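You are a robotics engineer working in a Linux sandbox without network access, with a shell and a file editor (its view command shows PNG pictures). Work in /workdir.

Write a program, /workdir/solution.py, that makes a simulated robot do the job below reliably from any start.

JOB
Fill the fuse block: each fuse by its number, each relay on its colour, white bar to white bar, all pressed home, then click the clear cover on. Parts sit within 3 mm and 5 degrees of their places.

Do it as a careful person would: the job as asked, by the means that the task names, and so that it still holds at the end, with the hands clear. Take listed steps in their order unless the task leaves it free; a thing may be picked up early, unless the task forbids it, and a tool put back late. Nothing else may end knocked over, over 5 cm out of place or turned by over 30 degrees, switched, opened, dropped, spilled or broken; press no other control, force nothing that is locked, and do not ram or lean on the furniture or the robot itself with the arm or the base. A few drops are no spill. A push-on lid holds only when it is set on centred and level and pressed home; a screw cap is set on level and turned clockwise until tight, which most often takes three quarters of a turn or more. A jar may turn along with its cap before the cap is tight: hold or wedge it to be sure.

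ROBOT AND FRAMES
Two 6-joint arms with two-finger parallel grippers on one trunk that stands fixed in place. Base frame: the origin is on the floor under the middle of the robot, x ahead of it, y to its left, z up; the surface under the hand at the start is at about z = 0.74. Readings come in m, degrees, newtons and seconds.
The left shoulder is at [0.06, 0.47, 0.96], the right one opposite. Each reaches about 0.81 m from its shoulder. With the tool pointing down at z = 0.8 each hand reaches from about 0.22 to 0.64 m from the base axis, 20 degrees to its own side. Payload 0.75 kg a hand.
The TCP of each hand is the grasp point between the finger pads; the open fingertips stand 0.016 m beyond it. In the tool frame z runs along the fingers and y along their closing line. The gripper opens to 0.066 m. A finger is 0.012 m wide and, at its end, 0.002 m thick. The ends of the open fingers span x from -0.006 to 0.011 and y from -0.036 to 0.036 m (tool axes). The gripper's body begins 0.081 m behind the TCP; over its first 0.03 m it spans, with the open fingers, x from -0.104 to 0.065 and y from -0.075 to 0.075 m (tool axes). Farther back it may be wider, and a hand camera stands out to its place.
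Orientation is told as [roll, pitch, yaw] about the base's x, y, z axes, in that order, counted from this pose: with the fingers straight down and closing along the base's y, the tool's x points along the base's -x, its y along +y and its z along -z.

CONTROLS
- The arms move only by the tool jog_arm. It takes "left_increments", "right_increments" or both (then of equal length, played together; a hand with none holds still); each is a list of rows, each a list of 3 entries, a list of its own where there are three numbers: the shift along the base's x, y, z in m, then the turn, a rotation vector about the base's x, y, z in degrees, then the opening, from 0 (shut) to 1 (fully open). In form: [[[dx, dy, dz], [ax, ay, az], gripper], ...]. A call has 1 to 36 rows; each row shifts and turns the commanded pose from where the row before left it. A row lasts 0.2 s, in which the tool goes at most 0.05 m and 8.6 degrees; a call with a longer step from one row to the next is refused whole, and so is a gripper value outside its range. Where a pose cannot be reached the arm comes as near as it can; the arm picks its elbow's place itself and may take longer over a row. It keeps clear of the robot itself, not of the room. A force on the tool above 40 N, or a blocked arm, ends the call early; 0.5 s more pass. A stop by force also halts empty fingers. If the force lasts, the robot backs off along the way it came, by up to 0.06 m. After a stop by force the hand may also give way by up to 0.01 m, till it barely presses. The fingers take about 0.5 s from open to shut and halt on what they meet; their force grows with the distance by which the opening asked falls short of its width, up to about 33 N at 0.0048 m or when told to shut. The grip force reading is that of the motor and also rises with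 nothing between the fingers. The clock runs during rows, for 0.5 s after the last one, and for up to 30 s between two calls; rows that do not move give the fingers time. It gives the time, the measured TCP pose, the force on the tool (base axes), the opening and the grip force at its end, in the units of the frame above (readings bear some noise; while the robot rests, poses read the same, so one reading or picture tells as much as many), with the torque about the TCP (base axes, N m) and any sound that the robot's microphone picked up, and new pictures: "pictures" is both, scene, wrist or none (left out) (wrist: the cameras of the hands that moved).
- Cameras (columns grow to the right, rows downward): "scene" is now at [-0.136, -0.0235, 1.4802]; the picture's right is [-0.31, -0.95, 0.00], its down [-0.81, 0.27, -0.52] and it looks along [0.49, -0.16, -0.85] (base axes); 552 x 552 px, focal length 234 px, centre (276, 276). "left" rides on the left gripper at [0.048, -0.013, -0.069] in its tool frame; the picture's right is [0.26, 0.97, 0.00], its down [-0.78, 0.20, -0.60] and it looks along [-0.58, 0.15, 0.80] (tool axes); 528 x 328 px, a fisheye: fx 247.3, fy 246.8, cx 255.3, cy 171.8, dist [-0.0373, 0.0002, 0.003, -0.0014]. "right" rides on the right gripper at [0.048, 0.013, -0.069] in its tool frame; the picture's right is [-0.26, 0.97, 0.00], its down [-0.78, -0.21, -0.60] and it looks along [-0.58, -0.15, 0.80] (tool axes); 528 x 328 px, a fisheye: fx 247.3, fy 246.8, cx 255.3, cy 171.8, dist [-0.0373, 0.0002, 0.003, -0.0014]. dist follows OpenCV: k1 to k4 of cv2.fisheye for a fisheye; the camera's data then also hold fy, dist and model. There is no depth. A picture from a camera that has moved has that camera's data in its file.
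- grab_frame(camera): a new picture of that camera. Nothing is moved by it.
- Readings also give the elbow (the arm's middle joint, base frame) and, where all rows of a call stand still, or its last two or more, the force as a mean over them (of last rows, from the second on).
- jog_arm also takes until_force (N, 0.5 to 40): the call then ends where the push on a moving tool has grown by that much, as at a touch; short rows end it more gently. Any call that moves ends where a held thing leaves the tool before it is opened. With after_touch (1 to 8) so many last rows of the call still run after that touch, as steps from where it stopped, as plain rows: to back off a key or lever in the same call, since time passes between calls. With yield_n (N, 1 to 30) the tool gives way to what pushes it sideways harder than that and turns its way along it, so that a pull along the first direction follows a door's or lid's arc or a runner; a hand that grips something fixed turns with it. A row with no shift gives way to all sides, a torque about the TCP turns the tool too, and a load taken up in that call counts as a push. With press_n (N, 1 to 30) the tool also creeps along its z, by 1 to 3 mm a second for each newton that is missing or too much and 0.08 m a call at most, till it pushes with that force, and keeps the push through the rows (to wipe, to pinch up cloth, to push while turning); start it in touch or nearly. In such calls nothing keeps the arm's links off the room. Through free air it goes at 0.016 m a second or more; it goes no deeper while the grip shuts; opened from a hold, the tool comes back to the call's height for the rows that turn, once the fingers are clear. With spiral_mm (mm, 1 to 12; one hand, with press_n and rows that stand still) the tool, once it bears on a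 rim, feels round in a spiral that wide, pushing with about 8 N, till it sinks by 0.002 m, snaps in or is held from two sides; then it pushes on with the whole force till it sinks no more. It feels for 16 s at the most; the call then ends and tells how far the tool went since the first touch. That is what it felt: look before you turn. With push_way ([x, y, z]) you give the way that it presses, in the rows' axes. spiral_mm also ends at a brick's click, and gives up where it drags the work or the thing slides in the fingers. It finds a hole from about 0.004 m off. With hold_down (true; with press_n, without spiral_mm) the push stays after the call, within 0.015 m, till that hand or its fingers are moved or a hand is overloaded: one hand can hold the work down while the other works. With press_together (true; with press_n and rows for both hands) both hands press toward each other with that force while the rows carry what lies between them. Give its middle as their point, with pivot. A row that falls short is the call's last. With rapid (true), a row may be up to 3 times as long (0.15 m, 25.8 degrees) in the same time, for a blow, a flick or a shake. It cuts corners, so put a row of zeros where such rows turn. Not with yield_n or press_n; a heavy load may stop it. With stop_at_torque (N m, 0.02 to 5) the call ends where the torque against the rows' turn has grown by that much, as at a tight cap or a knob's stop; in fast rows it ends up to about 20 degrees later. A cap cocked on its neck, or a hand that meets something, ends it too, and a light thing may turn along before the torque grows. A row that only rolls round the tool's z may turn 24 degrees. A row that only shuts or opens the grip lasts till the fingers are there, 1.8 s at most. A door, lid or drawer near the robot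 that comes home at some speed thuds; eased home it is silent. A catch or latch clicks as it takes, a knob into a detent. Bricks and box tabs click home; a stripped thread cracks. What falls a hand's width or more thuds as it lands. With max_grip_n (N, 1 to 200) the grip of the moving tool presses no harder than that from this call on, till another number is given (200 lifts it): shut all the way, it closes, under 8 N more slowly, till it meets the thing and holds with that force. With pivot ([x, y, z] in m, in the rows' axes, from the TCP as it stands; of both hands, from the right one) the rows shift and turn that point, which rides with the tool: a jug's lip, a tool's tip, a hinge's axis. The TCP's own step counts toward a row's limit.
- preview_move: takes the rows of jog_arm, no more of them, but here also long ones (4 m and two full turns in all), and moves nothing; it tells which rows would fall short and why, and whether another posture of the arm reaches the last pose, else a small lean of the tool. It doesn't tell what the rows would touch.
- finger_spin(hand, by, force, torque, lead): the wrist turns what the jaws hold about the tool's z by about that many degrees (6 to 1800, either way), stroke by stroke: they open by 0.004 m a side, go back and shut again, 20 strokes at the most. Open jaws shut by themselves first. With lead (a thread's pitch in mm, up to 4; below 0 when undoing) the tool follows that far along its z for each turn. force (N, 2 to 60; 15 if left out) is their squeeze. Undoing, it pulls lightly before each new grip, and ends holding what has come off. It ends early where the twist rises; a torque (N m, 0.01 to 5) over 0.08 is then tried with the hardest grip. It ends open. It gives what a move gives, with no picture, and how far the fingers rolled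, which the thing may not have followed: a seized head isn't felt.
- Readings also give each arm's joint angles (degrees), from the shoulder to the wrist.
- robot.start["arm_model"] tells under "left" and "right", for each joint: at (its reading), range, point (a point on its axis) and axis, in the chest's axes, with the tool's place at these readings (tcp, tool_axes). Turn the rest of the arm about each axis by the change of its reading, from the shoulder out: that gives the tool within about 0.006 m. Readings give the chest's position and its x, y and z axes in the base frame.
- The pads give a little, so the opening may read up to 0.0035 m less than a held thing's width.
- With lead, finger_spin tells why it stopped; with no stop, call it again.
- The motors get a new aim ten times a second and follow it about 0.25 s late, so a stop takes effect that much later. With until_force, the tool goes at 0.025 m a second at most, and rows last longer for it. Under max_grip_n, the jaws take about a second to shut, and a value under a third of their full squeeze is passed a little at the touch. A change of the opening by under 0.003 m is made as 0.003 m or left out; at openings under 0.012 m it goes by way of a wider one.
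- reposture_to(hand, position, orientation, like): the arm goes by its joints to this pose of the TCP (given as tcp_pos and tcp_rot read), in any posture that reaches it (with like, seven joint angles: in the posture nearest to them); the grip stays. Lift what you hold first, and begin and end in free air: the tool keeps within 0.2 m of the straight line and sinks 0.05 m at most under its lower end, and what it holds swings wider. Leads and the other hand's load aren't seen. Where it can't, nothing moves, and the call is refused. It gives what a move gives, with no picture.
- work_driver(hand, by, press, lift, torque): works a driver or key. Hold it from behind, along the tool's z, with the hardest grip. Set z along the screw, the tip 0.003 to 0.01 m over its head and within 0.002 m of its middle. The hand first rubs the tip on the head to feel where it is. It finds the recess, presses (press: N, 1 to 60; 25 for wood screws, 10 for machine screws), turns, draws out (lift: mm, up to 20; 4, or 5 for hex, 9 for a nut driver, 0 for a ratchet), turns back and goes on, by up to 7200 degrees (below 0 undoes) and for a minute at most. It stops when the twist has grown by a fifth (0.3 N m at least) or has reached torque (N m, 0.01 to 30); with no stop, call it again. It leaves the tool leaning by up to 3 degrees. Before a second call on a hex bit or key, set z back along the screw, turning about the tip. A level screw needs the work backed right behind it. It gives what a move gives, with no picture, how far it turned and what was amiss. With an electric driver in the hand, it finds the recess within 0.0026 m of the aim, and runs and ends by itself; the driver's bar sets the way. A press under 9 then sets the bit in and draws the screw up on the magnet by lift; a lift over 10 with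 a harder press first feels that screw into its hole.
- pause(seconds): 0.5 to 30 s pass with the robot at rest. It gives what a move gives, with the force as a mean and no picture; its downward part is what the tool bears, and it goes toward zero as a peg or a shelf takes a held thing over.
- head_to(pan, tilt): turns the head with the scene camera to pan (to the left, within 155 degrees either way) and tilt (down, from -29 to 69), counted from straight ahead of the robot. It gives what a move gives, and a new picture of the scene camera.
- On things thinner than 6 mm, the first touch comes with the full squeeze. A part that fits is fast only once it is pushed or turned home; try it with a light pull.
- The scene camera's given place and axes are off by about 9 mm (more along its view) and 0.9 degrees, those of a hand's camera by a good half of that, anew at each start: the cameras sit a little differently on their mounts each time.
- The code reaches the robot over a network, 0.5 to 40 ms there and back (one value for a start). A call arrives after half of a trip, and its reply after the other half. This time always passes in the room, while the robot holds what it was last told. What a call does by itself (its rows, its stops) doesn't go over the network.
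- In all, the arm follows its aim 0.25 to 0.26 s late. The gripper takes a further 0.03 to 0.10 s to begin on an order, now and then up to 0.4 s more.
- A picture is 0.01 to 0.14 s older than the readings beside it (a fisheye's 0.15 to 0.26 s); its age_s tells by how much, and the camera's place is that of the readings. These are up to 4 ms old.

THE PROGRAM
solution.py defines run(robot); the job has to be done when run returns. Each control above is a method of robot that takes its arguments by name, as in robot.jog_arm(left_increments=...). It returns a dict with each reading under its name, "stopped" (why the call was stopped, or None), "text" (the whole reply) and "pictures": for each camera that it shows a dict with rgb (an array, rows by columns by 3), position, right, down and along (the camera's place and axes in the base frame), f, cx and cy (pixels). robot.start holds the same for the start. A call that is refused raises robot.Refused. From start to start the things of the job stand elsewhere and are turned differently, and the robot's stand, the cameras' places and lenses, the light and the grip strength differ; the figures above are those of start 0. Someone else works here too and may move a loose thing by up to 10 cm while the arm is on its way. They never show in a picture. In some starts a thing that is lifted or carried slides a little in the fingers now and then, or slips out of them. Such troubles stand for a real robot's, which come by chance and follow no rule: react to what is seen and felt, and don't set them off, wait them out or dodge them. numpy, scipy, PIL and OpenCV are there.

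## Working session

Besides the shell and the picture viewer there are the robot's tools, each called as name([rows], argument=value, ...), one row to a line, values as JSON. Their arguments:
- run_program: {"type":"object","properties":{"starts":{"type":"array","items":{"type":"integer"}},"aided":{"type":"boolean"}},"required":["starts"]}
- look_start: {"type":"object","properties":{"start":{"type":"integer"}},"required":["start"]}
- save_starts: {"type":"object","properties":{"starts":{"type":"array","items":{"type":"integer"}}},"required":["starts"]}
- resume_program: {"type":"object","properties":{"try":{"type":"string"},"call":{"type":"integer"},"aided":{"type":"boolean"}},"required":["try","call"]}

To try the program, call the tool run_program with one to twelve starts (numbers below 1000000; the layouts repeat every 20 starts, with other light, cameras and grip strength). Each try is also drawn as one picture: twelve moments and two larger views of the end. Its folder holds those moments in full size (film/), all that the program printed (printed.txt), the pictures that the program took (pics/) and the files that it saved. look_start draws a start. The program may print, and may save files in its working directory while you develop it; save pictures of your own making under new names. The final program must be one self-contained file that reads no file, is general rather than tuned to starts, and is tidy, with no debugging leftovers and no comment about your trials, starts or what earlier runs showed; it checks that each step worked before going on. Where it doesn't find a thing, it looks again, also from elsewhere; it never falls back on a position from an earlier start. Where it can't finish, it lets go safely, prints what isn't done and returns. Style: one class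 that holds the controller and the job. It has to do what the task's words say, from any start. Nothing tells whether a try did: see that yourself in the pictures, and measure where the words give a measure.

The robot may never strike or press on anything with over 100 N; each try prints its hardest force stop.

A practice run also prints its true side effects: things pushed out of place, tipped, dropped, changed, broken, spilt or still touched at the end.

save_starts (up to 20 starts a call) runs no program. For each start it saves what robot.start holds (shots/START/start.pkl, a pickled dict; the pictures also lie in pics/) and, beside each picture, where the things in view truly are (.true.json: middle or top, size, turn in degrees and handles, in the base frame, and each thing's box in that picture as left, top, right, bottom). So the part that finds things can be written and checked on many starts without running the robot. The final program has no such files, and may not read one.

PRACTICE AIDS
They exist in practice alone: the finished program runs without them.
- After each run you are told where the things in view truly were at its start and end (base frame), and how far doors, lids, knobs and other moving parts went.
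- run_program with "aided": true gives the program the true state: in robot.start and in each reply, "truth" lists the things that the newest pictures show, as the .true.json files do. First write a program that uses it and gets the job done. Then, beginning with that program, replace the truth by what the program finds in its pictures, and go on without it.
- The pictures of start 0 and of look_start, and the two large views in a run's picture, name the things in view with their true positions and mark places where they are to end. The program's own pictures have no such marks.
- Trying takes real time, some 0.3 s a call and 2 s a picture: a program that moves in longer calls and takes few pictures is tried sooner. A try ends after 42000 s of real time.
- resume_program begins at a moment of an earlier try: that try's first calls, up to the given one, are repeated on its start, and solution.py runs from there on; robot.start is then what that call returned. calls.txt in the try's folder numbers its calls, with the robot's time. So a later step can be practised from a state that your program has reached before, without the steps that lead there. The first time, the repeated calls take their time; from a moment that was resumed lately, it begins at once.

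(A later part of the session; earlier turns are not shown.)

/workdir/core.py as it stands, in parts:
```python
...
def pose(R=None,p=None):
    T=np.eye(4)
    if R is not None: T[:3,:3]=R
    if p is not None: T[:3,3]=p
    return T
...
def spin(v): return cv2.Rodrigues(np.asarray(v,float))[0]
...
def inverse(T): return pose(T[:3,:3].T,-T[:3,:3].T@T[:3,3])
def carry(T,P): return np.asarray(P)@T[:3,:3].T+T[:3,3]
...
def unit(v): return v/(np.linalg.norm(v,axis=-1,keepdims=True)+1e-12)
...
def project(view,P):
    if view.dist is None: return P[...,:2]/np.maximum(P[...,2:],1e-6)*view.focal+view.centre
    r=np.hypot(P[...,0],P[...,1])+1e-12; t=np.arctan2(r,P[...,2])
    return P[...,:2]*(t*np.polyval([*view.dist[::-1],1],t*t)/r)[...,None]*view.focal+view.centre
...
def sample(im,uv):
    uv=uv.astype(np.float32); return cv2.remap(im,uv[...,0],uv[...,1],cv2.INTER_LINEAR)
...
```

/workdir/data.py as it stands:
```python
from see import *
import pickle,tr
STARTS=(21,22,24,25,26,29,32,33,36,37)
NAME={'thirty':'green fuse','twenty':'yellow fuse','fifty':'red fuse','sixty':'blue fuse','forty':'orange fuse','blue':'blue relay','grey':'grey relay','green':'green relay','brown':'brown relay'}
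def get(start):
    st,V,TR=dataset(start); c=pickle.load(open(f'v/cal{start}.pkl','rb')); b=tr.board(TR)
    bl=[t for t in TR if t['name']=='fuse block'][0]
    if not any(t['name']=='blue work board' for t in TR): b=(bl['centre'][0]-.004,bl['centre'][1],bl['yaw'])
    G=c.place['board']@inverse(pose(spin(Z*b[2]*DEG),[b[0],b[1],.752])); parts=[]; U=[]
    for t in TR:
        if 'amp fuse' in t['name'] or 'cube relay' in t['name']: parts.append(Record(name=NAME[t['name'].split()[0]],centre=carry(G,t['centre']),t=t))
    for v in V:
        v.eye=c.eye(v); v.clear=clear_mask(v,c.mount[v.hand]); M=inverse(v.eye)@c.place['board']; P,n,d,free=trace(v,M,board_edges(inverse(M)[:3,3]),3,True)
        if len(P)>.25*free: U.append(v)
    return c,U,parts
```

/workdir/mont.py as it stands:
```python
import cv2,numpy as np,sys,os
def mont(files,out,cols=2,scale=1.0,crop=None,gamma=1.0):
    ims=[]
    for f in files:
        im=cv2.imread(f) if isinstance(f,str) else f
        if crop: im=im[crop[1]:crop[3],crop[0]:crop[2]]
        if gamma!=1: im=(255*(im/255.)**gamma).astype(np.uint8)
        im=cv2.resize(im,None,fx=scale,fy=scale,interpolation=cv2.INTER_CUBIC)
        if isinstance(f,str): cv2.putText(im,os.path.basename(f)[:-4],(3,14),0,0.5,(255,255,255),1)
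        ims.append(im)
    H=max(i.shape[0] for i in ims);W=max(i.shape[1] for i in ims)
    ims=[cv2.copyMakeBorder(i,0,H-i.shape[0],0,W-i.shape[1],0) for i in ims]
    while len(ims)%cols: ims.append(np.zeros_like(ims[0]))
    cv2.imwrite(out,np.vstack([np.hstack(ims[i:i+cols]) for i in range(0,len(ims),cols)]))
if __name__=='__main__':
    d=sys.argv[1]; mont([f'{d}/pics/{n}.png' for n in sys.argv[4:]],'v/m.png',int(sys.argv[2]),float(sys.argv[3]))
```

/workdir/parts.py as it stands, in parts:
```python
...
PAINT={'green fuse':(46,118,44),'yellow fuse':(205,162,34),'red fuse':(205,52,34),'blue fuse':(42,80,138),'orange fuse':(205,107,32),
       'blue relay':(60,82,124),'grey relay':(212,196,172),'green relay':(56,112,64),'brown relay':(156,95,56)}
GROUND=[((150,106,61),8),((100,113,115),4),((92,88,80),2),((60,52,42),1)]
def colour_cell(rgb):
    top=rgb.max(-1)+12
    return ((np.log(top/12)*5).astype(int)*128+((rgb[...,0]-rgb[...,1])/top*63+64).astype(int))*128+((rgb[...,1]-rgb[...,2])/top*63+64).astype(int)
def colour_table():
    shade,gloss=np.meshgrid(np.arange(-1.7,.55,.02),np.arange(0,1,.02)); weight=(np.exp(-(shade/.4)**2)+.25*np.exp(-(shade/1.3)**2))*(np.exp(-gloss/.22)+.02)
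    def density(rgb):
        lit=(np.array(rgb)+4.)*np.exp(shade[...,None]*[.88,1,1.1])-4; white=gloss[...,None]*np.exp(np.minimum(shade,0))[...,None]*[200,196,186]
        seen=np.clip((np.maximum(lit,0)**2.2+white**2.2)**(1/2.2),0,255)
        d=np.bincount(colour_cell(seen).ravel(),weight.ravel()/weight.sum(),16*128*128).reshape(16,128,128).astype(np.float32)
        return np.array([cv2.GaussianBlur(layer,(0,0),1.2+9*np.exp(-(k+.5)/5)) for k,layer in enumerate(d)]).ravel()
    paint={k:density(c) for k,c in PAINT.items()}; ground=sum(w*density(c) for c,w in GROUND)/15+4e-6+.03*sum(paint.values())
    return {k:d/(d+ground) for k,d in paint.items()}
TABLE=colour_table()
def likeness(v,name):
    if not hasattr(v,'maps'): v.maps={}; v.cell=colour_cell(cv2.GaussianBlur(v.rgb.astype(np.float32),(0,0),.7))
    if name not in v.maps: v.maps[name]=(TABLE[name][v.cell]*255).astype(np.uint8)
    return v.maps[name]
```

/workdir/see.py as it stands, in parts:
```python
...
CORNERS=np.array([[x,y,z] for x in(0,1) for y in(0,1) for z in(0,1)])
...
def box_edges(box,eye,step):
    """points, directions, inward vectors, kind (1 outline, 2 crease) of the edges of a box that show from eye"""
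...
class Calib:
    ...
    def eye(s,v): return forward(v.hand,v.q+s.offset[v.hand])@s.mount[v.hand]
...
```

View /workdir/v/m.png

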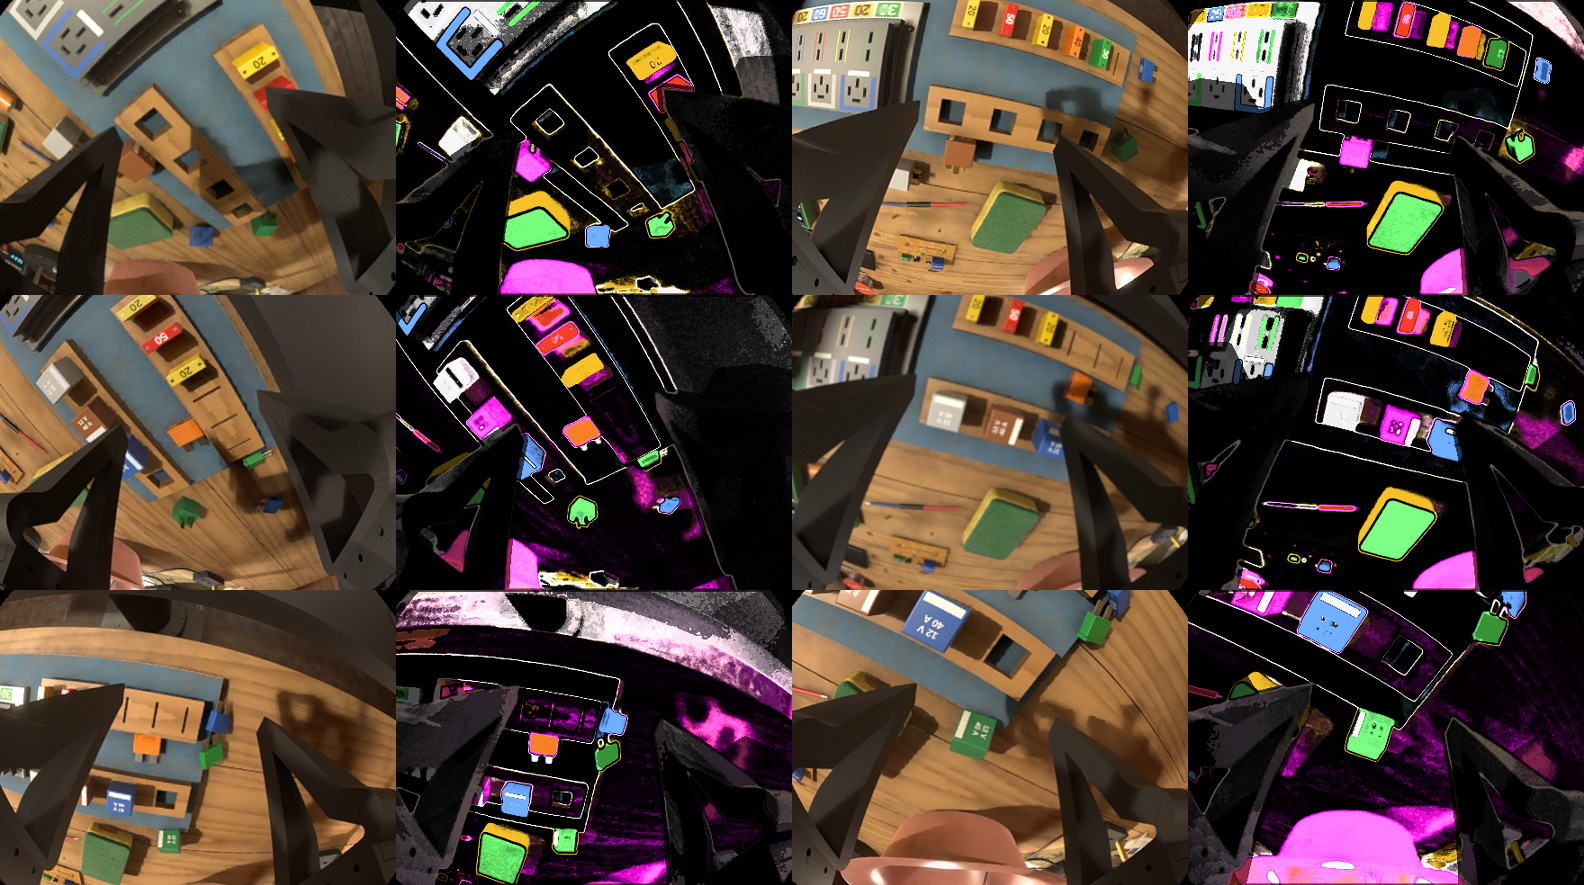

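```bash
cd /workdir && cat >> parts.py <<'E'
HALF={'fuse':np.array([4.45,14.6,10.8])*MM,'relay':np.array([14,14,12.5])*MM}
def kind(name): return name.split()[1]
def sight(v,P):
    Q=carry(inverse(v.eye),P); uv=project(v,Q); uv[Q[...,2]<.01]=-9
    return uv
def pick(image,uv):
    flat=uv.reshape(-1,2); n=len(flat); flat=np.resize(flat,(-(-n//1024),1024,2)); out=sample(image,flat)
    return out.reshape(-1,*image.shape[2:])[:n].reshape(*uv.shape[:-1],*image.shape[2:])
def vote(views,name,grid,cache):
    total,count=np.zeros((2,*grid.shape[:-1]))
    for v in views:
        if id(v) not in cache:
            uv=sight(v,grid).astype(np.float32); cache[id(v)]=uv,pick(v.clear,uv)/(np.linalg.norm(grid-v.eye[:3,3],axis=-1)/.2)**3
        uv,w=cache[id(v)]; total+=w*pick(cv2.blur(likeness(v,name),(5,5)),uv)/255; count+=w
    fill=(total/(count+.2))**2
    score=ndimage.gaussian_filter(fill,(1,1,0))-ndimage.uniform_filter(fill,(15,15,1)); best=score.max(2)
    peaks=np.argwhere((best==ndimage.maximum_filter(best,7))&(best>max(.04,.25*best.max())))
    return sorted([(best[i,j],grid[i,j,score[i,j].argmax()]) for i,j in peaks],key=lambda t:-t[0])
def wire(half,n):
    rows=[]; E=np.eye(3)
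    for a in range(3):
        b,c=(a+1)%3,(a+2)%3; m=max(2,round(n*half[a]/half.max()))
        rows+=[(half*(i*E[b]+j*E[c]+t*E[a]),E[a],i*E[b],j*E[c]) for i in(-1,1) for j in(-1,1) for t in (np.arange(m)+.5)/m*1.8-.9]
    return map(np.array,zip(*rows))
def across(v,R,p,edges,s):
    P,D,A,B=edges; ray=P-((v.eye[:3,3]-p)[:,None]@R); faces=((ray*A).sum(-1)<0).astype(int)+((ray*B).sum(-1)<0)
    m=unit(np.cross(D,ray)); m*=np.sign((m*(A+B)).sum(-1,keepdims=True)); Rt=R.transpose(0,2,1); W=P@Rt+p[:,None]
    uv=sight(v,W); step=(sight(v,W+m@Rt*1e-4)-uv)*1e4
    return faces,np.concatenate([m,np.cross(P,m)],-1),(uv[:,:,None]+step[:,:,None]*s[:,None]).astype(np.float32)
def fit_outline(views,name,R,p,reaches):
    edges=list(wire(HALF[kind(name)],4)); t=np.array([-.9,-.65,-.4,-.13,.13,.4,.65,.9])
    for reach in reaches:
        H=np.diag([1,1,1,1e-4,1e-4,1e-4])*np.ones((len(R),1,1)); b=np.zeros((len(R),6)); score=count=1e-9
        for v in views:
            faces,J,line=across(v,R,p,edges,t*reach*MM); f=sample(likeness(v,name),line.reshape(-1,8,2)).reshape(len(R),-1,8)/255
            seen=(faces==1)*sample(v.clear,line.reshape(-1,8,2)).reshape(f.shape).min(-1)*(.18/np.linalg.norm(p-v.eye[:3,3],axis=1)[:,None])**2
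            inner,outer=f[...,:3].max(-1),f[...,5:].min(-1); d=(np.maximum.accumulate(f[...,::-1],-1).mean(-1)+np.minimum.accumulate(f,-1).mean(-1)-1)*reach*MM
            w=seen*(np.clip(inner-outer,0,1)+.03*reach); JW=(J*w[...,None]).transpose(0,2,1); H+=JW@J; b+=(JW@d[...,None])[...,0]
            score=score+(seen*(f[...,:3].mean(-1)-f[...,5:].mean(-1))).sum(1); count=count+seen.sum(1)
        x=np.linalg.solve(H,b[...,None])[...,0]*1.3; p=p+(R@x[:,:3,None])[...,0]; R=R@Rotation.from_rotvec(x[:,3:]).as_matrix()
    return R,p,score/(count+5)
def best_views(views,p,n):
    gain=np.array([pick(v.clear,sight(v,p+(CORNERS-.5)*.03)).mean()**2/np.linalg.norm(p-v.eye[:3,3])**2 for v in views]); way=unit(np.array([v.eye[:3,3]-p for v in views])); out=[]
    while len(out)<n and gain.max()>2:
        k=gain.argmax(); out.append(views[k]); gain*=1-.6*np.clip(way@way[k],0,1)**20; gain[k]=0
    return out
def guesses(name):
    if kind(name)=='relay': return np.array([spin(Z*a*DEG)@spin(X*b*DEG) for b,n in((0,90),(45,180)) for a in range(0,n,30)])
    return np.array([spin(Z*a*DEG)@spin(t*DEG) for t in(0*X,90*Y,90*X,45*Y,-45*Y) for a in range(0,180,30)])
def search(views,name,p):
    R=guesses(name); R,p,score=fit_outline(views,name,R,np.tile(p,(len(R),1)),(10,8,7,6,5,4))
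    k=np.argsort(-score)[:5]; R,p,score=fit_outline(views,name,R[k],p[k],(4,4,3,3,2.5,2.5)); k=score.argmax()
    return pose(R[k],p[k]),score[k]
E
cat > t_find.py <<'E'
from data import *
from parts import *
import sys,time
for start in map(int,sys.argv[1:]):
    c,V,parts=get(start); B=c.place['board']; S=[v for v in V if v.tag=='survey']; t0=time.time()
    grid=carry(B,np.stack(np.meshgrid(np.arange(-.52,-.04,.004),np.arange(-.17,.2,.004),[-.005,.004,.014,.026],indexing='ij'),-1)); cache={}
    print('==',start)
    for name in PAINT:
        out=[]
        for s,p in vote(S,name,grid,cache)[:5]:
            U=best_views(S,p,7)
            if len(U)<2: continue
            T,sc=search(U,name,p); e=min(np.linalg.norm(q.centre-T[:3,3]) for q in parts if q.name==name)
            out.append((sc,s,e))
        print('%-12s'%name,' '.join('%s%.2f/%.2f%s'%('*' if e<.012 else '',sc,s,'(%.0f)'%(e*1e3) if e<.03 else '') for sc,s,e in sorted(out)[::-1]))
    print('%.1f s'%(time.time()-t0))
E
time python3 t_find.py 24 26 36
```

```text
== 24
green fuse   0.62/0.39 *0.51/0.48(5) 0.48/0.29 0.34/0.41 0.32/0.42
yellow fuse  *0.67/0.56(8) *0.63/0.51(7) 0.45/0.54 0.40/0.52 0.19/0.19
red fuse     *0.59/0.44(8)
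blue fuse    *0.68/0.63(6) 0.41/0.32 0.38/0.24 0.35/0.51
orange fuse  *0.73/0.62(6) 0.28/0.32 0.17/0.48
blue relay   *0.62/0.57(6) 0.28/0.29 0.22/0.25 0.15/0.36
grey relay   *0.61/0.64(4) 0.30/0.63 0.19/0.30 0.16/0.31 0.10/0.39
green relay  *0.42/0.70(9) 0.19/0.34 0.18/0.32 0.16/0.22
brown relay  *0.44/0.63(1) 0.19/0.47 0.11/0.17 0.11/0.23
1.5 s
== 26
green fuse   *0.55/0.60(9) 0.45/0.55 0.37/0.34 0.36/0.42 0.32/0.39
yellow fuse  *0.67/0.49(9) *0.64/0.56(8) 0.49/0.50 0.38/0.55 0.36/0.48
red fuse     *0.66/0.57(8)
blue fuse    *0.66/0.67(5) 0.38/0.55 0.35/0.29 0.34/0.19
orange fuse  *0.71/0.68(7) 0.11/0.31
blue relay   *0.61/0.61(8) 0.34/0.19 0.27/0.23 0.15/0.33
grey relay   *0.64/0.58(6) 0.26/0.61 0.16/0.27 0.14/0.20 0.05/0.18
green relay  *0.47/0.61(10) 0.36/0.40 0.23/0.48 0.20/0.33 0.11/0.39
brown relay  *0.49/0.53(7) 0.13/0.39 0.07/0.16
1.6 s
== 36
green fuse   *0.66/0.62(7) 0.38/0.44 0.37/0.52 0.34/0.40 0.33/0.40
yellow fuse  *0.62/0.39(7) *0.60/0.51(8) 0.44/0.52 0.42/0.52 0.42/0.43
red fuse     *0.61/0.49(7)
blue fuse    *0.61/0.63(6) 0.43/0.35 0.39/0.52 0.34/0.19
orange fuse  *0.64/0.58(8) 0.19/0.27 0.13/0.23 0.11/0.41 0.09/0.34
blue relay   *0.68/0.58(6) 0.29/0.52 0.17/0.40 0.16/0.23
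grey relay   *0.59/0.61(6) 0.24/0.61 0.15/0.27 0.14/0.30 0.03/0.26
green relay  *0.47/0.55(8) 0.10/0.25 0.08/0.15 0.06/0.16 0.06/0.20
brown relay  *0.54/0.47(5) 0.12/0.26 0.12/0.36 0.10/0.23 0.07/0.20
1.5 s
real	0m5.331s
user	0m5.279s
sys	0m0.232s
```

```bash
cd /workdir && cat > show.py <<'E'
from parts import *
def crop(v,T,boxes,size=130,span=.036,marks=()):
    """close-up of pose T in view v with boxes drawn"""
    c=T[:3,3]; z=unit(c-v.eye[:3,3]); x=unit(np.cross(v.eye[:3,1],z)); y=np.cross(z,x); g=np.linspace(-span,span,size)
    uv=sight(v,c+g[None,:,None]*x+g[:,None,None]*y).astype(np.float32); im=cv2.remap(v.rgb,uv[...,0],uv[...,1],cv2.INTER_CUBIC)[...,::-1].astype(float)
    im=np.clip(im*min(2.5,max(1,150/np.percentile(im,90))),0,255).astype(np.uint8).copy(); D=np.linalg.norm(c-v.eye[:3,3])
    for box,col in boxes:
        P,_,_,K=box_edges(box,carry(inverse(T),v.eye[:3,3]),.003); Q=carry(T,P)-v.eye[:3,3]; Q=Q/(Q@z)[:,None]*D
        for u in np.c_[Q@x,Q@y]/span*(size-1)/2+(size-1)/2:
            if 0<=u.min() and u.max()<size-1: im[int(round(u[1])),int(round(u[0]))]=col
    return im
E
cat > t_false.py <<'E'
from data import *
from show import *
from mont import mont
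import sys,time
ims=[]
for start in map(int,sys.argv[1:]):
    c,V,parts=get(start); B=c.place['board']; S=[v for v in V if v.tag=='survey']; t0=time.time()
    grid=carry(B,np.stack(np.meshgrid(np.arange(-.52,-.04,.004),np.arange(-.17,.2,.004),[-.005,.004,.014,.026],indexing='ij'),-1)); cache={}
    for name in PAINT:
        out=[]
        for s,p in vote(S,name,grid,cache)[:5]:
            U=best_views(S,p,7)
            if len(U)<2: continue
            T,sc=search(U,name,p); e=min(np.linalg.norm(q.centre-T[:3,3]) for q in parts if q.name==name)
            out.append((sc,e,T,U))
        good=min([o[0] for o in out if o[1]<.012] or [0])
        if not good: print(start,name,'MISSED')
        for sc,e,T,U in out:
            if e>.012 and sc>good-.13 or e<.012 and sc<.42:
                h=HALF[kind(name)]; im=np.hstack([crop(v,T,[(np.array([-h,h]),(255,255,255))]) for v in (U*2)[:3]]); cv2.putText(im,'%d %s %.2f vs %.2f %s'%(start,name,sc,good,'ok' if e<.012 else 'FALSE'),(2,12),0,.45,(255,255,255)); ims.append(im)
mont(ims[:28],'v/m.png',4)
E
time python3 t_false.py 21 22 24 25 26 29 32 33 36 37
```

```text
real	0m16.707s
user	0m16.677s
sys	0m0.208s
```

View /workdir/v/m.png

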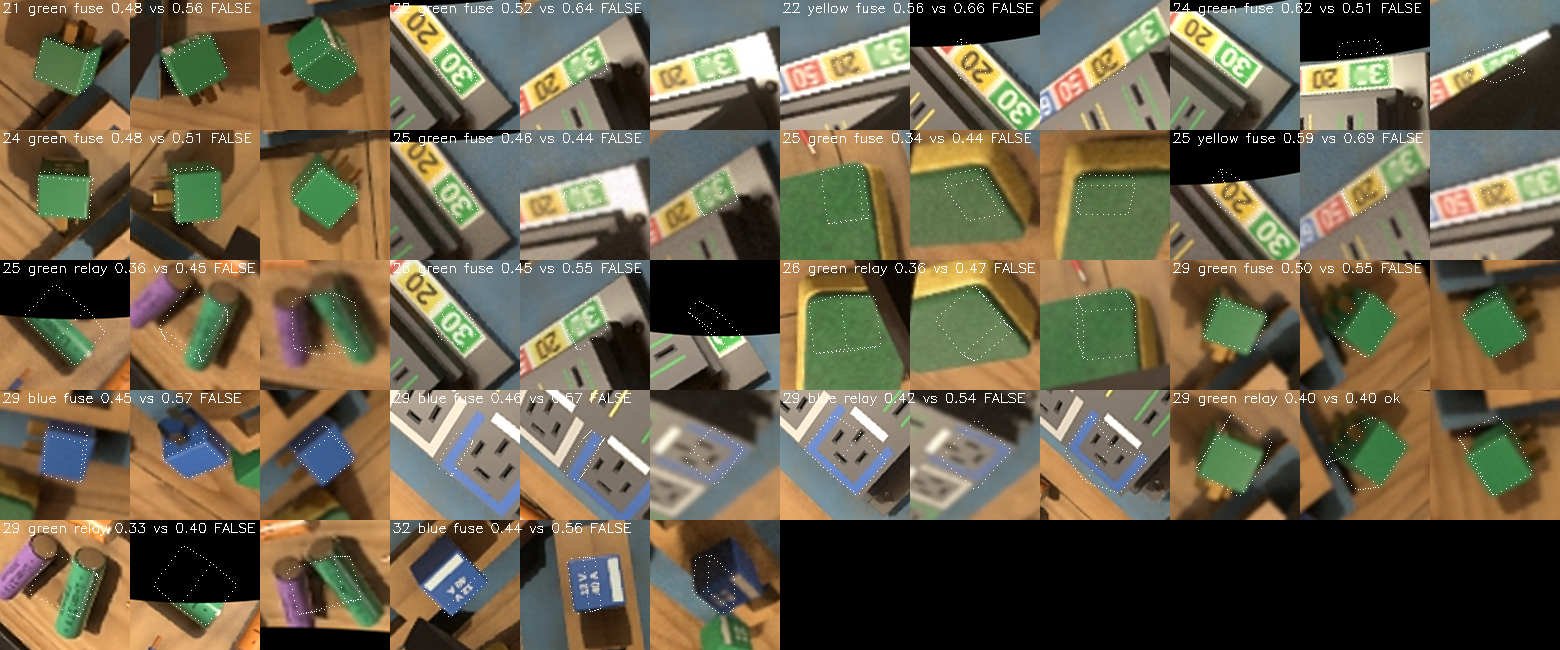

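```bash
cd /workdir && python3 - <<'E'
s=open('parts.py').read()
a=s.index('PAINT='); b=s.index('def colour_cell')
s=s[:a]+'''PAINT={'green':[(46,118,44),(56,116,64)],'yellow':[(205,162,34)],'red':[(205,52,34)],'blue':[(42,80,138),(60,82,124)],'orange':[(205,107,32)],'grey':[(212,196,172)],'brown':[(156,95,56)]}
GROUND=[(150,106,61)]*7+[(110,72,38)]+[(100,113,115)]*4+[(92,88,80)]*2+[(60,52,42)]
NAMES=['blue relay','grey relay','green relay','brown relay','green fuse','yellow fuse','red fuse','blue fuse','orange fuse']
'''+s[b:]
s=s.replace('''return np.array([cv2.GaussianBlur(layer,(0,0),1.2+9*np.exp(-(k+.5)/5)) for k,layer in enumerate(d)]).ravel()''','''blur=1.2+9*np.exp(-(np.arange(16)+.5)/5)
        return np.array([cv2.GaussianBlur(layer,(0,0),b)+.2*cv2.GaussianBlur(layer,(0,0),2.5*b) for layer,b in zip(d,blur)]).ravel()''')
s=s.replace('''paint={k:density(c) for k,c in PAINT.items()}; ground=sum(w*density(c) for c,w in GROUND)/15+4e-6+.03*sum(paint.values())''','''paint={k:np.mean([density(c) for c in cs],0) for k,cs in PAINT.items()}; ground=np.mean([density(c) for c in GROUND],0)+3e-6
    paint['brown']*=.6''')
s=s.replace("return {k:d/(d+ground) for k,d in paint.items()}","return {k:d/(.9*d+ground+.1*sum(paint.values())) for k,d in paint.items()}")
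s=s.replace("def likeness(v,name):\n","def likeness(v,name):\n    name=name.split()[0]\n")
s+='''
def slopes(v,line):
    rgb=sample(v.rgb,line.reshape(-1,line.shape[-2],2)).reshape(*line.shape[:-1],3).astype(np.float32)
    return np.linalg.norm(rgb[...,2:,:]-rgb[...,:-2,:],axis=-1)/(rgb.max((-1,-2))[...,None]+25)
def fit_edges(views,name,R,p,reaches,prior=np.diag([1,1,1,1e-4,1e-4,1e-4])):
    edges=list(wire(HALF[kind(name)],6)); t=np.linspace(-1.2,1.2,13)
    for reach in reaches:
        H=prior*np.ones((len(R),1,1)); b=np.zeros((len(R),6)); score=count=1e-9
        for v in views:
            faces,J,line=across(v,R,p,edges,t*reach*MM); flat=line.reshape(-1,13,2); f=sample(likeness(v,name),flat).reshape(len(R),-1,13)/255
            seen=(faces>0)*sample(v.clear,flat).reshape(f.shape).min(-1)*(.18/np.linalg.norm(p-v.eye[:3,3],axis=1)[:,None])**2
            inner=np.concatenate([f[...,:1],f[...,:1],f[...,:9]],-1); outer=np.concatenate([f[...,4:],f[...,-1:],f[...,-1:]],-1)
            g=slopes(v,line)*np.where(faces[...,None]==1,.15+np.clip(inner-.7*outer,0,1),inner*outer)/reach**.5
            peak=(g*(1-.4*t[1:-1]**2)).argmax(-1)[...,None]; top=np.take_along_axis(g,peak,-1); near=np.maximum(g-.5*top,0)*(np.abs(np.arange(11)-peak)<=2)
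            d=(near*t[1:-1]).sum(-1)/(near.sum(-1)+1e-9); w=seen*np.minimum(top[...,0]/.12,1)/(1+(d/.5)**2)**2
            JW=(J*w[...,None]).transpose(0,2,1); H+=JW@J; b+=(JW@d[...,None])[...,0]*reach*MM; score=score+w.sum(1); count=count+seen.sum(1)
        x=np.linalg.solve(H,b[...,None])[...,0]; p=p+(R@x[:,:3,None])[...,0]; R=R@Rotation.from_rotvec(x[:,3:]).as_matrix()
    return R,p,score/(count+5)
BLADES={'fuse':[((0,s*8.12),Y,4.,12.7) for s in(-1,1)],'relay':[((0,8.33),X,3.15,12),((8.6,.14),Y,3.15,12),((-8.6,.14),Y,3.15,12),((0,-7.89),Y,3.15,12)]}
def blade_edges(name):
    rows=[]; z=-HALF[kind(name)][2]
    for at,wide,half,long in BLADES[kind(name)]:
        root=np.r_[np.array(at)*MM,z]
        rows+=[(root+(s*half*wide-t*long*Z)*MM,Z,s*wide,s*wide) for s in(-1,1) for t in(.3,.55,.8)]+[(root+(s*half*wide-long*Z)*MM,wide,-Z,-Z) for s in(-.5,.5)]
    return list(map(np.array,zip(*rows)))
def hidden(P,eye,low,high):
    a,b=(low-P)/(eye-P+1e-12),(high-P)/(eye-P+1e-12)
    return np.maximum(np.minimum(a,b).max(-1),0)<np.maximum(a,b).min(-1)
def blade_score(views,name,R,p):
    edges=blade_edges(name); half=HALF[kind(name)]; score=count=0
    for v in views:
        _,_,line=across(v,R,p,edges,np.linspace(-1.4,1.4,7)*MM); w=(.18/np.linalg.norm(p-v.eye[:3,3],axis=1))**2
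        seen=pick(v.clear,line[:,:,3])*~hidden(edges[0],(v.eye[:3,3]-p)[:,None]@R,-half-MM*np.array([1.5,1.5,0]),half+MM*1.5)
        score=score+w*(seen*(np.clip(slopes(v,line).max(-1)/.16,0,1)-.5)).mean(1); count=count+w
    return score/count
def bar_score(views,R,p):
    P=np.array([[[x,y,12.5] for x in np.linspace(-9,9,7)] for y in(-9.3,-4.7,9.3)])*MM; score=count=0
    for v in views:
        ray=v.eye[:3,3]-p-R[:,:,2]*.0125; face=np.clip(((unit(ray)*R[:,:,2]).sum(1)-.15)*4,0,1); w=(.18/np.linalg.norm(ray,axis=1))**2
        uv=sight(v,P@R.transpose(0,2,1)[:,None]+p[:,None,None]).astype(np.float32); pale=np.log(pick(v.rgb,uv).min(-1)+10.); seen=pick(v.clear,uv).min((1,2))
        step=np.percentile(pale[:,0],25,-1)-np.median(pale[:,1:],-1).max(1)
        score=score+w*face*seen*(np.clip(step/.25,-.3,1)-.25); count=count+w*face*seen
    return score/(count+1)
CUBE=Rotation.create_group('O').as_matrix()
def orient(views,name,T):
    R,p=T[None,:3,:3],T[None,:3,3]
    if kind(name)=='relay': R,p=R@np.array([np.eye(3),spin(X*90*DEG),spin(Y*90*DEG)]),np.tile(p,(3,1))
    R,p,fit=fit_edges(views,name,R,p,(3,2.5,2,2,1.5,1.5))
    turns=[spin(Z*a*DEG)@spin(X*b*DEG) for b in(0,180) for a in((0,90,180,270) if kind(name)=='relay' else (0,))]
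    R,p,fit=(R[:,None]@turns).reshape(-1,3,3),np.repeat(p,len(turns),0),np.repeat(fit,len(turns))
    blades=blade_score(views,name,R,p); bar=bar_score(views,R,p) if kind(name)=='relay' else 0*fit
    return R,p,fit,blades,bar
'''
open('parts.py','w').write(s)
E
cat > t_or.py <<'E'
from data import *
from show import *
from mont import mont
import sys,time
ims=[]; close=int(sys.argv[1])
for start in STARTS:
    c,V,parts=get(start); S=[v for v in V if v.tag=='survey' or close and v.tag not in('block','cover')]
    for q in parts:
        U=best_views(S,q.centre,8); T,sc=search(U,q.name,q.centre+[.003,-.003,0]); R,p,fit,bl,bar=orient(U,q.name,T)
        L=6*MM if 'relay' in q.name else 6.35*MM; tot=fit+bl+.3*bar; k=tot.argmax(); e=(p[k]-R[k][:,2]*L-q.centre)/MM; tilt=np.degrees(np.arccos(R[k][2,2]))
        other=np.abs(R[:,:,2]@R[k][:,2]-1)>.3; j=np.where(other,tot,-9).argmax(); bad=np.linalg.norm(e)>3 or abs(tilt-q.t['tilt'])>8
        if q.t['tilt']>5 or bad: print(start,'%-12s'%q.name,'sc %.2f fit %.2f/%.2f blades %5.2f/%5.2f bar %5.2f/%5.2f'%(sc,fit[k],fit[j],bl[k],bl[j],bar[k],bar[j]),np.round(e,1),'%.0f/%d'%(tilt,q.t['tilt']),'BAD' if bad else '')
        if bad:
            h=HALF[kind(q.name)]; im=np.hstack([crop(v,pose(R[k],p[k]),[(np.array([-h,h]),(255,255,255)),(np.array([[-.002,-.002,-h[2]-.012],[.002,.002,-h[2]]]),(0,0,255))]) for v in (U*2)[:4]]); cv2.putText(im,'%d %s'%(start,q.name),(2,12),0,.45,(255,255,255)); ims.append(im)
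if ims: mont(ims[:21],'v/m.png',3)
E
time python3 t_or.py 0
```

```text
21 green relay  sc 0.55 fit 0.34/0.34 blades  0.24/ 0.06 bar  0.53/-0.17 [-0.4  0.6 -0.1] 93/90 
21 green fuse   sc 0.66 fit 0.41/0.41 blades  0.20/ 0.04 bar  0.00/ 0.00 [-2.  -0.6 -0.9] 73/88 BAD
21 yellow fuse  sc 0.68 fit 0.41/0.41 blades  0.21/-0.01 bar  0.00/ 0.00 [-1.4 -0.  12.8] 177/0 BAD
21 red fuse     sc 0.73 fit 0.35/0.35 blades  0.14/ 0.01 bar  0.00/ 0.00 [-0.6  0.  12.9] 177/0 BAD
21 blue fuse    sc 0.76 fit 0.33/0.33 blades  0.10/-0.26 bar  0.00/ 0.00 [-1.   0.6 -0.4] 77/88 BAD
21 yellow fuse  sc 0.65 fit 0.42/0.42 blades  0.17/ 0.01 bar  0.00/ 0.00 [-1.3 -0.1 12.7] 179/0 BAD
21 orange fuse  sc 0.71 fit 0.46/0.46 blades  0.21/-0.00 bar  0.00/ 0.00 [-2.2 -0.4 12. ] 179/0 BAD
22 green relay  sc 0.58 fit 0.32/0.36 blades  0.26/-0.10 bar  0.40/ 0.00 [ 3.3 -0.  -0.6] 91/90 BAD
22 green fuse   sc 0.73 fit 0.28/0.28 blades  0.17/-0.24 bar  0.00/ 0.00 [ 2.9 -0.8  1.6] 98/88 BAD
22 yellow fuse  sc 0.68 fit 0.52/0.52 blades  0.29/ 0.00 bar  0.00/ 0.00 [ 1.9 -0.2 12.4] 178/0 BAD
22 red fuse     sc 0.78 fit 0.42/0.42 blades  0.20/-0.01 bar  0.00/ 0.00 [ 1.8  0.2 12.9] 177/0 BAD
22 blue fuse    sc 0.74 fit 0.42/0.42 blades  0.06/-0.04 bar  0.00/ 0.00 [ 2.6  0.2 11.8] 178/0 BAD
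22 yellow fuse  sc 0.69 fit 0.52/0.52 blades  0.19/ 0.02 bar  0.00/ 0.00 [ 0.7 -0.1 12.4] 178/0 BAD
22 orange fuse  sc 0.72 fit 0.48/0.48 blades  0.19/ 0.02 bar  0.00/ 0.00 [ 1.9 -0.4 12.4] 180/0 BAD
24 blue relay   sc 0.66 fit 0.40/0.37 blades  0.24/ 0.00 bar  0.00/-0.08 [ 0.9 -0.8 -0.9] 119/119 
24 grey relay   sc 0.58 fit 0.31/0.37 blades  0.25/-0.00 bar  0.00/-0.18 [ 2.1  1.2 -0.6] 89/90 
24 green relay  sc 0.50 fit 0.23/0.22 blades  0.18/-0.00 bar  0.31/-0.06 [ 2.7  1.1 -0.7] 72/90 BAD
24 brown relay  sc 0.39 fit 0.15/0.14 blades  0.07/ 0.00 bar -0.11/ 0.03 [-0.6  6.3 -0.1] 88/90 BAD
24 green fuse   sc 0.70 fit 0.38/0.38 blades  0.13/-0.01 bar  0.00/ 0.00 [ 1.3 -0.4 11.6] 178/0 BAD
24 yellow fuse  sc 0.69 fit 0.42/0.42 blades  0.21/-0.01 bar  0.00/ 0.00 [ 1.3 -0.2 12.5] 179/0 BAD
24 red fuse     sc 0.72 fit 0.31/0.31 blades  0.14/ 0.00 bar  0.00/ 0.00 [ 1.1  0.4 12.3] 179/0 BAD
24 blue fuse    sc 0.77 fit 0.38/0.38 blades  0.23/-0.12 bar  0.00/ 0.00 [ 0.3 -0.2 -1.3] 79/88 BAD
24 yellow fuse  sc 0.72 fit 0.39/0.39 blades  0.16/-0.01 bar  0.00/ 0.00 [ 0.3 -0.  12.2] 176/0 BAD
24 orange fuse  sc 0.74 fit 0.43/0.43 blades  0.18/ 0.01 bar  0.00/ 0.00 [ 0.7 -0.6 11.8] 179/0 BAD
25 blue relay   sc 0.67 fit 0.30/0.30 blades  0.28/ 0.02 bar  0.00/-0.09 [-0.2 -0.1  0.5] 111/110 
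25 grey relay   sc 0.48 fit 0.35/0.28 blades  0.24/-0.01 bar  0.17/-0.17 [ 1.2 -0.3 -1. ] 90/90 
25 green relay  sc 0.57 fit 0.25/0.25 blades  0.14/-0.11 bar  0.09/ 0.03 [ 0.8 -2.2  0.6] 95/90 
25 green fuse   sc 0.56 fit 0.30/0.30 blades  0.05/-0.02 bar  0.00/ 0.00 [ 1.2 -0.1 11.9] 177/0 BAD
25 yellow fuse  sc 0.72 fit 0.42/0.42 blades  0.13/-0.00 bar  0.00/ 0.00 [ 0.8 -0.3 12.7] 180/0 BAD
25 red fuse     sc 0.73 fit 0.31/0.31 blades  0.08/-0.02 bar  0.00/ 0.00 [ 0.1 -0.3 12.6] 177/0 BAD
25 blue fuse    sc 0.71 fit 0.30/0.30 blades  0.18/-0.23 bar  0.00/ 0.00 [0.8 0.8 0.6] 92/88 
25 yellow fuse  sc 0.76 fit 0.39/0.39 blades  0.18/-0.01 bar  0.00/ 0.00 [-0.3 -0.3 12.8] 179/0 BAD
25 orange fuse  sc 0.71 fit 0.36/0.36 blades  0.12/ 0.02 bar  0.00/ 0.00 [ 0.6 -0.6 12.6] 179/0 BAD
26 blue relay   sc 0.59 fit 0.30/0.30 blades -0.00/ 0.13 bar  0.60/ 0.00 [ 2.1 -2.2  0.4] 3/0 BAD
26 green relay  sc 0.57 fit 0.18/0.18 blades  0.36/-0.01 bar  0.00/ 0.04 [ 2.9 -1.  -0.3] 173/180 BAD
26 green fuse   sc 0.59 fit 0.31/0.31 blades  0.26/ 0.00 bar  0.00/ 0.00 [ 2.2 -1.1 -1.3] 85/87 
26 yellow fuse  sc 0.69 fit 0.42/0.42 blades  0.24/-0.00 bar  0.00/ 0.00 [ 2.1 -0.6 13.4] 178/0 BAD
26 red fuse     sc 0.75 fit 0.36/0.36 blades  0.17/-0.01 bar  0.00/ 0.00 [ 1.7 -0.4 13.5] 175/0 BAD
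26 blue fuse    sc 0.76 fit 0.32/0.32 blades  0.08/-0.17 bar  0.00/ 0.00 [3.  0.2 0.2] 94/88 
26 yellow fuse  sc 0.69 fit 0.33/0.33 blades  0.15/-0.05 bar  0.00/ 0.00 [ 1.9 -0.9 12.8] 168/0 BAD
26 orange fuse  sc 0.67 fit 0.34/0.34 blades  0.37/-0.24 bar  0.00/ 0.00 [ 1.8 -0.5  0.7] 85/88 
29 blue relay   sc 0.58 fit 0.22/0.25 blades  0.11/-0.06 bar  0.00/ 0.00 [ 5.2 -0.3  0.1] 83/90 BAD
29 grey relay   sc 0.43 fit 0.27/0.27 blades  0.08/-0.04 bar  0.02/ 0.00 [ 1.5 -1.6  3.5] 87/90 BAD
29 green relay  sc 0.50 fit 0.21/0.18 blades  0.17/ 0.11 bar  0.00/ 0.10 [ 0.1 -2.7  1. ] 97/90 
29 brown relay  sc 0.47 fit 0.26/0.26 blades  0.29/-0.02 bar  0.35/-0.26 [ 2.  -0.8 -0.2] 89/90 
29 green fuse   sc 0.64 fit 0.19/0.19 blades -0.08/-0.23 bar  0.00/ 0.00 [3.4 0.1 0.8] 105/88 BAD
29 yellow fuse  sc 0.60 fit 0.41/0.41 blades  0.19/-0.01 bar  0.00/ 0.00 [ 1.8  0.7 13. ] 178/0 BAD
29 red fuse     sc 0.74 fit 0.43/0.43 blades  0.12/-0.01 bar  0.00/ 0.00 [ 1.6  0.9 12.2] 179/0 BAD
29 blue fuse    sc 0.68 fit 0.38/0.38 blades  0.05/-0.05 bar  0.00/ 0.00 [ 2.4  0.9 12.4] 178/0 BAD
29 yellow fuse  sc 0.72 fit 0.36/0.36 blades  0.03/-0.03 bar  0.00/ 0.00 [ 0.6  0.3 13.5] 172/0 BAD
29 orange fuse  sc 0.60 fit 0.35/0.35 blades  0.12/-0.01 bar  0.00/ 0.00 [ 2.3  0.6 12.5] 180/0 BAD
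32 grey relay   sc 0.60 fit 0.39/0.39 blades  0.12/ 0.15 bar  0.22/ 0.05 [5.2 9.5 0. ] 89/90 BAD
32 green relay  sc 0.64 fit 0.37/0.37 blades  0.17/ 0.12 bar  0.53/ 0.11 [ 0.3 -0.1 -0.5] 92/90 
32 brown relay  sc 0.47 fit 0.29/0.29 blades  0.37/-0.05 bar  0.00/ 0.08 [-0.9  0.2 -0.9] 87/90 
32 green fuse   sc 0.67 fit 0.37/0.37 blades  0.11/ 0.01 bar  0.00/ 0.00 [-1.2 -0.2 12.2] 178/0 BAD
32 yellow fuse  sc 0.62 fit 0.45/0.45 blades  0.21/ 0.01 bar  0.00/ 0.00 [-1.1  0.1 12.9] 178/0 BAD
32 red fuse     sc 0.77 fit 0.40/0.40 blades  0.13/-0.02 bar  0.00/ 0.00 [-0.6  0.3 13.1] 178/0 BAD
32 blue fuse    sc 0.63 fit 0.42/0.42 blades  0.25/ 0.06 bar  0.00/ 0.00 [-1.  -0.5 -0.4] 79/79 
32 yellow fuse  sc 0.72 fit 0.44/0.44 blades  0.13/-0.01 bar  0.00/ 0.00 [-1.3  0.3 12.5] 179/0 BAD
32 orange fuse  sc 0.70 fit 0.39/0.39 blades  0.14/-0.01 bar  0.00/ 0.00 [-0.6 -0.8 12.7] 175/0 BAD
33 grey relay   sc 0.50 fit 0.37/0.37 blades  0.09/-0.09 bar  0.02/ 0.00 [-0.  -0.4 -0.7] 92/90 
33 green relay  sc 0.55 fit 0.27/0.27 blades  0.16/-0.01 bar  0.00/-0.14 [-2.2  0.6 -1. ] 118/119 
33 green fuse   sc 0.66 fit 0.43/0.43 blades  0.07/ 0.00 bar  0.00/ 0.00 [-2.8  0.1 11.6] 176/0 BAD
33 yellow fuse  sc 0.72 fit 0.47/0.47 blades  0.41/-0.15 bar  0.00/ 0.00 [-1.7  0.4  0.4] 88/88 
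33 red fuse     sc 0.55 fit 0.30/0.30 blades  0.41/-0.29 bar  0.00/ 0.00 [-0.5 -0.5 -1.2] 80/88 BAD
33 blue fuse    sc 0.69 fit 0.38/0.38 blades  0.09/-0.01 bar  0.00/ 0.00 [-2.3  0.4 11.8] 176/0 BAD
33 yellow fuse  sc 0.71 fit 0.44/0.44 blades  0.02/-0.01 bar  0.00/ 0.00 [-1.5  0.  12.7] 175/0 BAD
33 orange fuse  sc 0.80 fit 0.35/0.35 blades  0.02/-0.04 bar  0.00/ 0.00 [-1.4 -0.5 12.8] 175/0 BAD
36 green relay  sc 0.62 fit 0.32/0.32 blades  0.04/ 0.13 bar  0.53/ 0.00 [ 0.2 -0.4 -1.7] 59/57 
36 brown relay  sc 0.47 fit 0.21/0.20 blades  0.12/ 0.01 bar  0.00/ 0.09 [ 0.2 -1.9 10.9] 169/0 BAD
36 green fuse   sc 0.75 fit 0.41/0.41 blades  0.43/ 0.12 bar  0.00/ 0.00 [-0.2 -0.7 -0.8] 102/102 
36 yellow fuse  sc 0.70 fit 0.45/0.45 blades  0.24/-0.00 bar  0.00/ 0.00 [-0.2 -0.5 12.7] 179/0 BAD
36 red fuse     sc 0.68 fit 0.36/0.36 blades  0.10/-0.02 bar  0.00/ 0.00 [-0.7 -0.1 12.2] 178/0 BAD
36 blue fuse    sc 0.65 fit 0.45/0.45 blades  0.27/ 0.22 bar  0.00/ 0.00 [-0.4 -0.1 -0.7] 83/83 
36 yellow fuse  sc 0.65 fit 0.36/0.36 blades  0.02/-0.03 bar  0.00/ 0.00 [-0.2 -0.5 12.5] 173/0 BAD
36 orange fuse  sc 0.62 fit 0.33/0.33 blades  0.35/-0.29 bar  0.00/ 0.00 [-0.4  0.7  1.6] 88/88 
37 grey relay   sc 0.56 fit 0.23/0.23 blades  0.03/-0.04 bar  0.00/ 0.16 [3.3 6.7 7.3] 92/0 BAD
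37 brown relay  sc 0.54 fit 0.26/0.26 blades  0.10/ 0.01 bar  0.00/ 0.26 [ 1.9 -1.6 10.6] 174/0 BAD
37 green fuse   sc 0.69 fit 0.40/0.40 blades  0.38/ 0.01 bar  0.00/ 0.00 [ 2.2 -0.4 -1.1] 94/93 
37 yellow fuse  sc 0.69 fit 0.44/0.44 blades  0.46/-0.19 bar  0.00/ 0.00 [ 0.6 -0.2  0. ] 87/88 
37 red fuse     sc 0.58 fit 0.40/0.40 blades  0.43/-0.04 bar  0.00/ 0.00 [ 1.  -0.3 -0.1] 86/88 
37 blue fuse    sc 0.74 fit 0.41/0.41 blades  0.08/-0.03 bar  0.00/ 0.00 [ 1.1  0.3 12.1] 176/0 BAD
37 orange fuse  sc 0.76 fit 0.38/0.38 blades  0.05/-0.01 bar  0.00/ 0.00 [ 1.6  0.2 12.4] 178/0 BAD
real	0m9.947s
user	0m9.976s
sys	0m0.172s
```

```bash
cd /workdir && cat > t_or2.py <<'E'
from data import *
from show import *
from mont import mont
import sys,time
ims=[]
for start,name in((21,'green fuse'),(21,'blue fuse'),(24,'green relay'),(24,'brown relay'),(29,'green fuse'),(29,'grey relay'),(32,'grey relay'),(29,'blue relay'),(22,'red fuse')):
    c,V,parts=get(start); S=[v for v in V if v.tag not in('block','cover')]
    q=[q for q in parts if q.name==name][0]
    U=best_views(S,q.centre,8); T,sc=search(U,q.name,q.centre+[.003,-.003,0]); R,p,fit,bl,bar=orient(U,q.name,T); k=(fit+bl+.3*bar).argmax()
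    h=HALF[kind(q.name)]; im=np.hstack([crop(v,pose(R[k],p[k]),[(np.array([-h,h]),(255,255,255)),(np.array([[-.0001,-.0001,-h[2]-.012],[.0001,.0001,-h[2]]]),(0,0,255))],170,.03) for v in (U*2)[:8]]); cv2.putText(im,'%d %s %.2f'%(start,q.name,fit[k]),(2,12),0,.45,(255,255,255)); ims.append(im)
mont(ims,'v/m.png',1)
E
time python3 t_or2.py
```

```text
real	0m3.009s
user	0m3.081s
sys	0m0.128s
```

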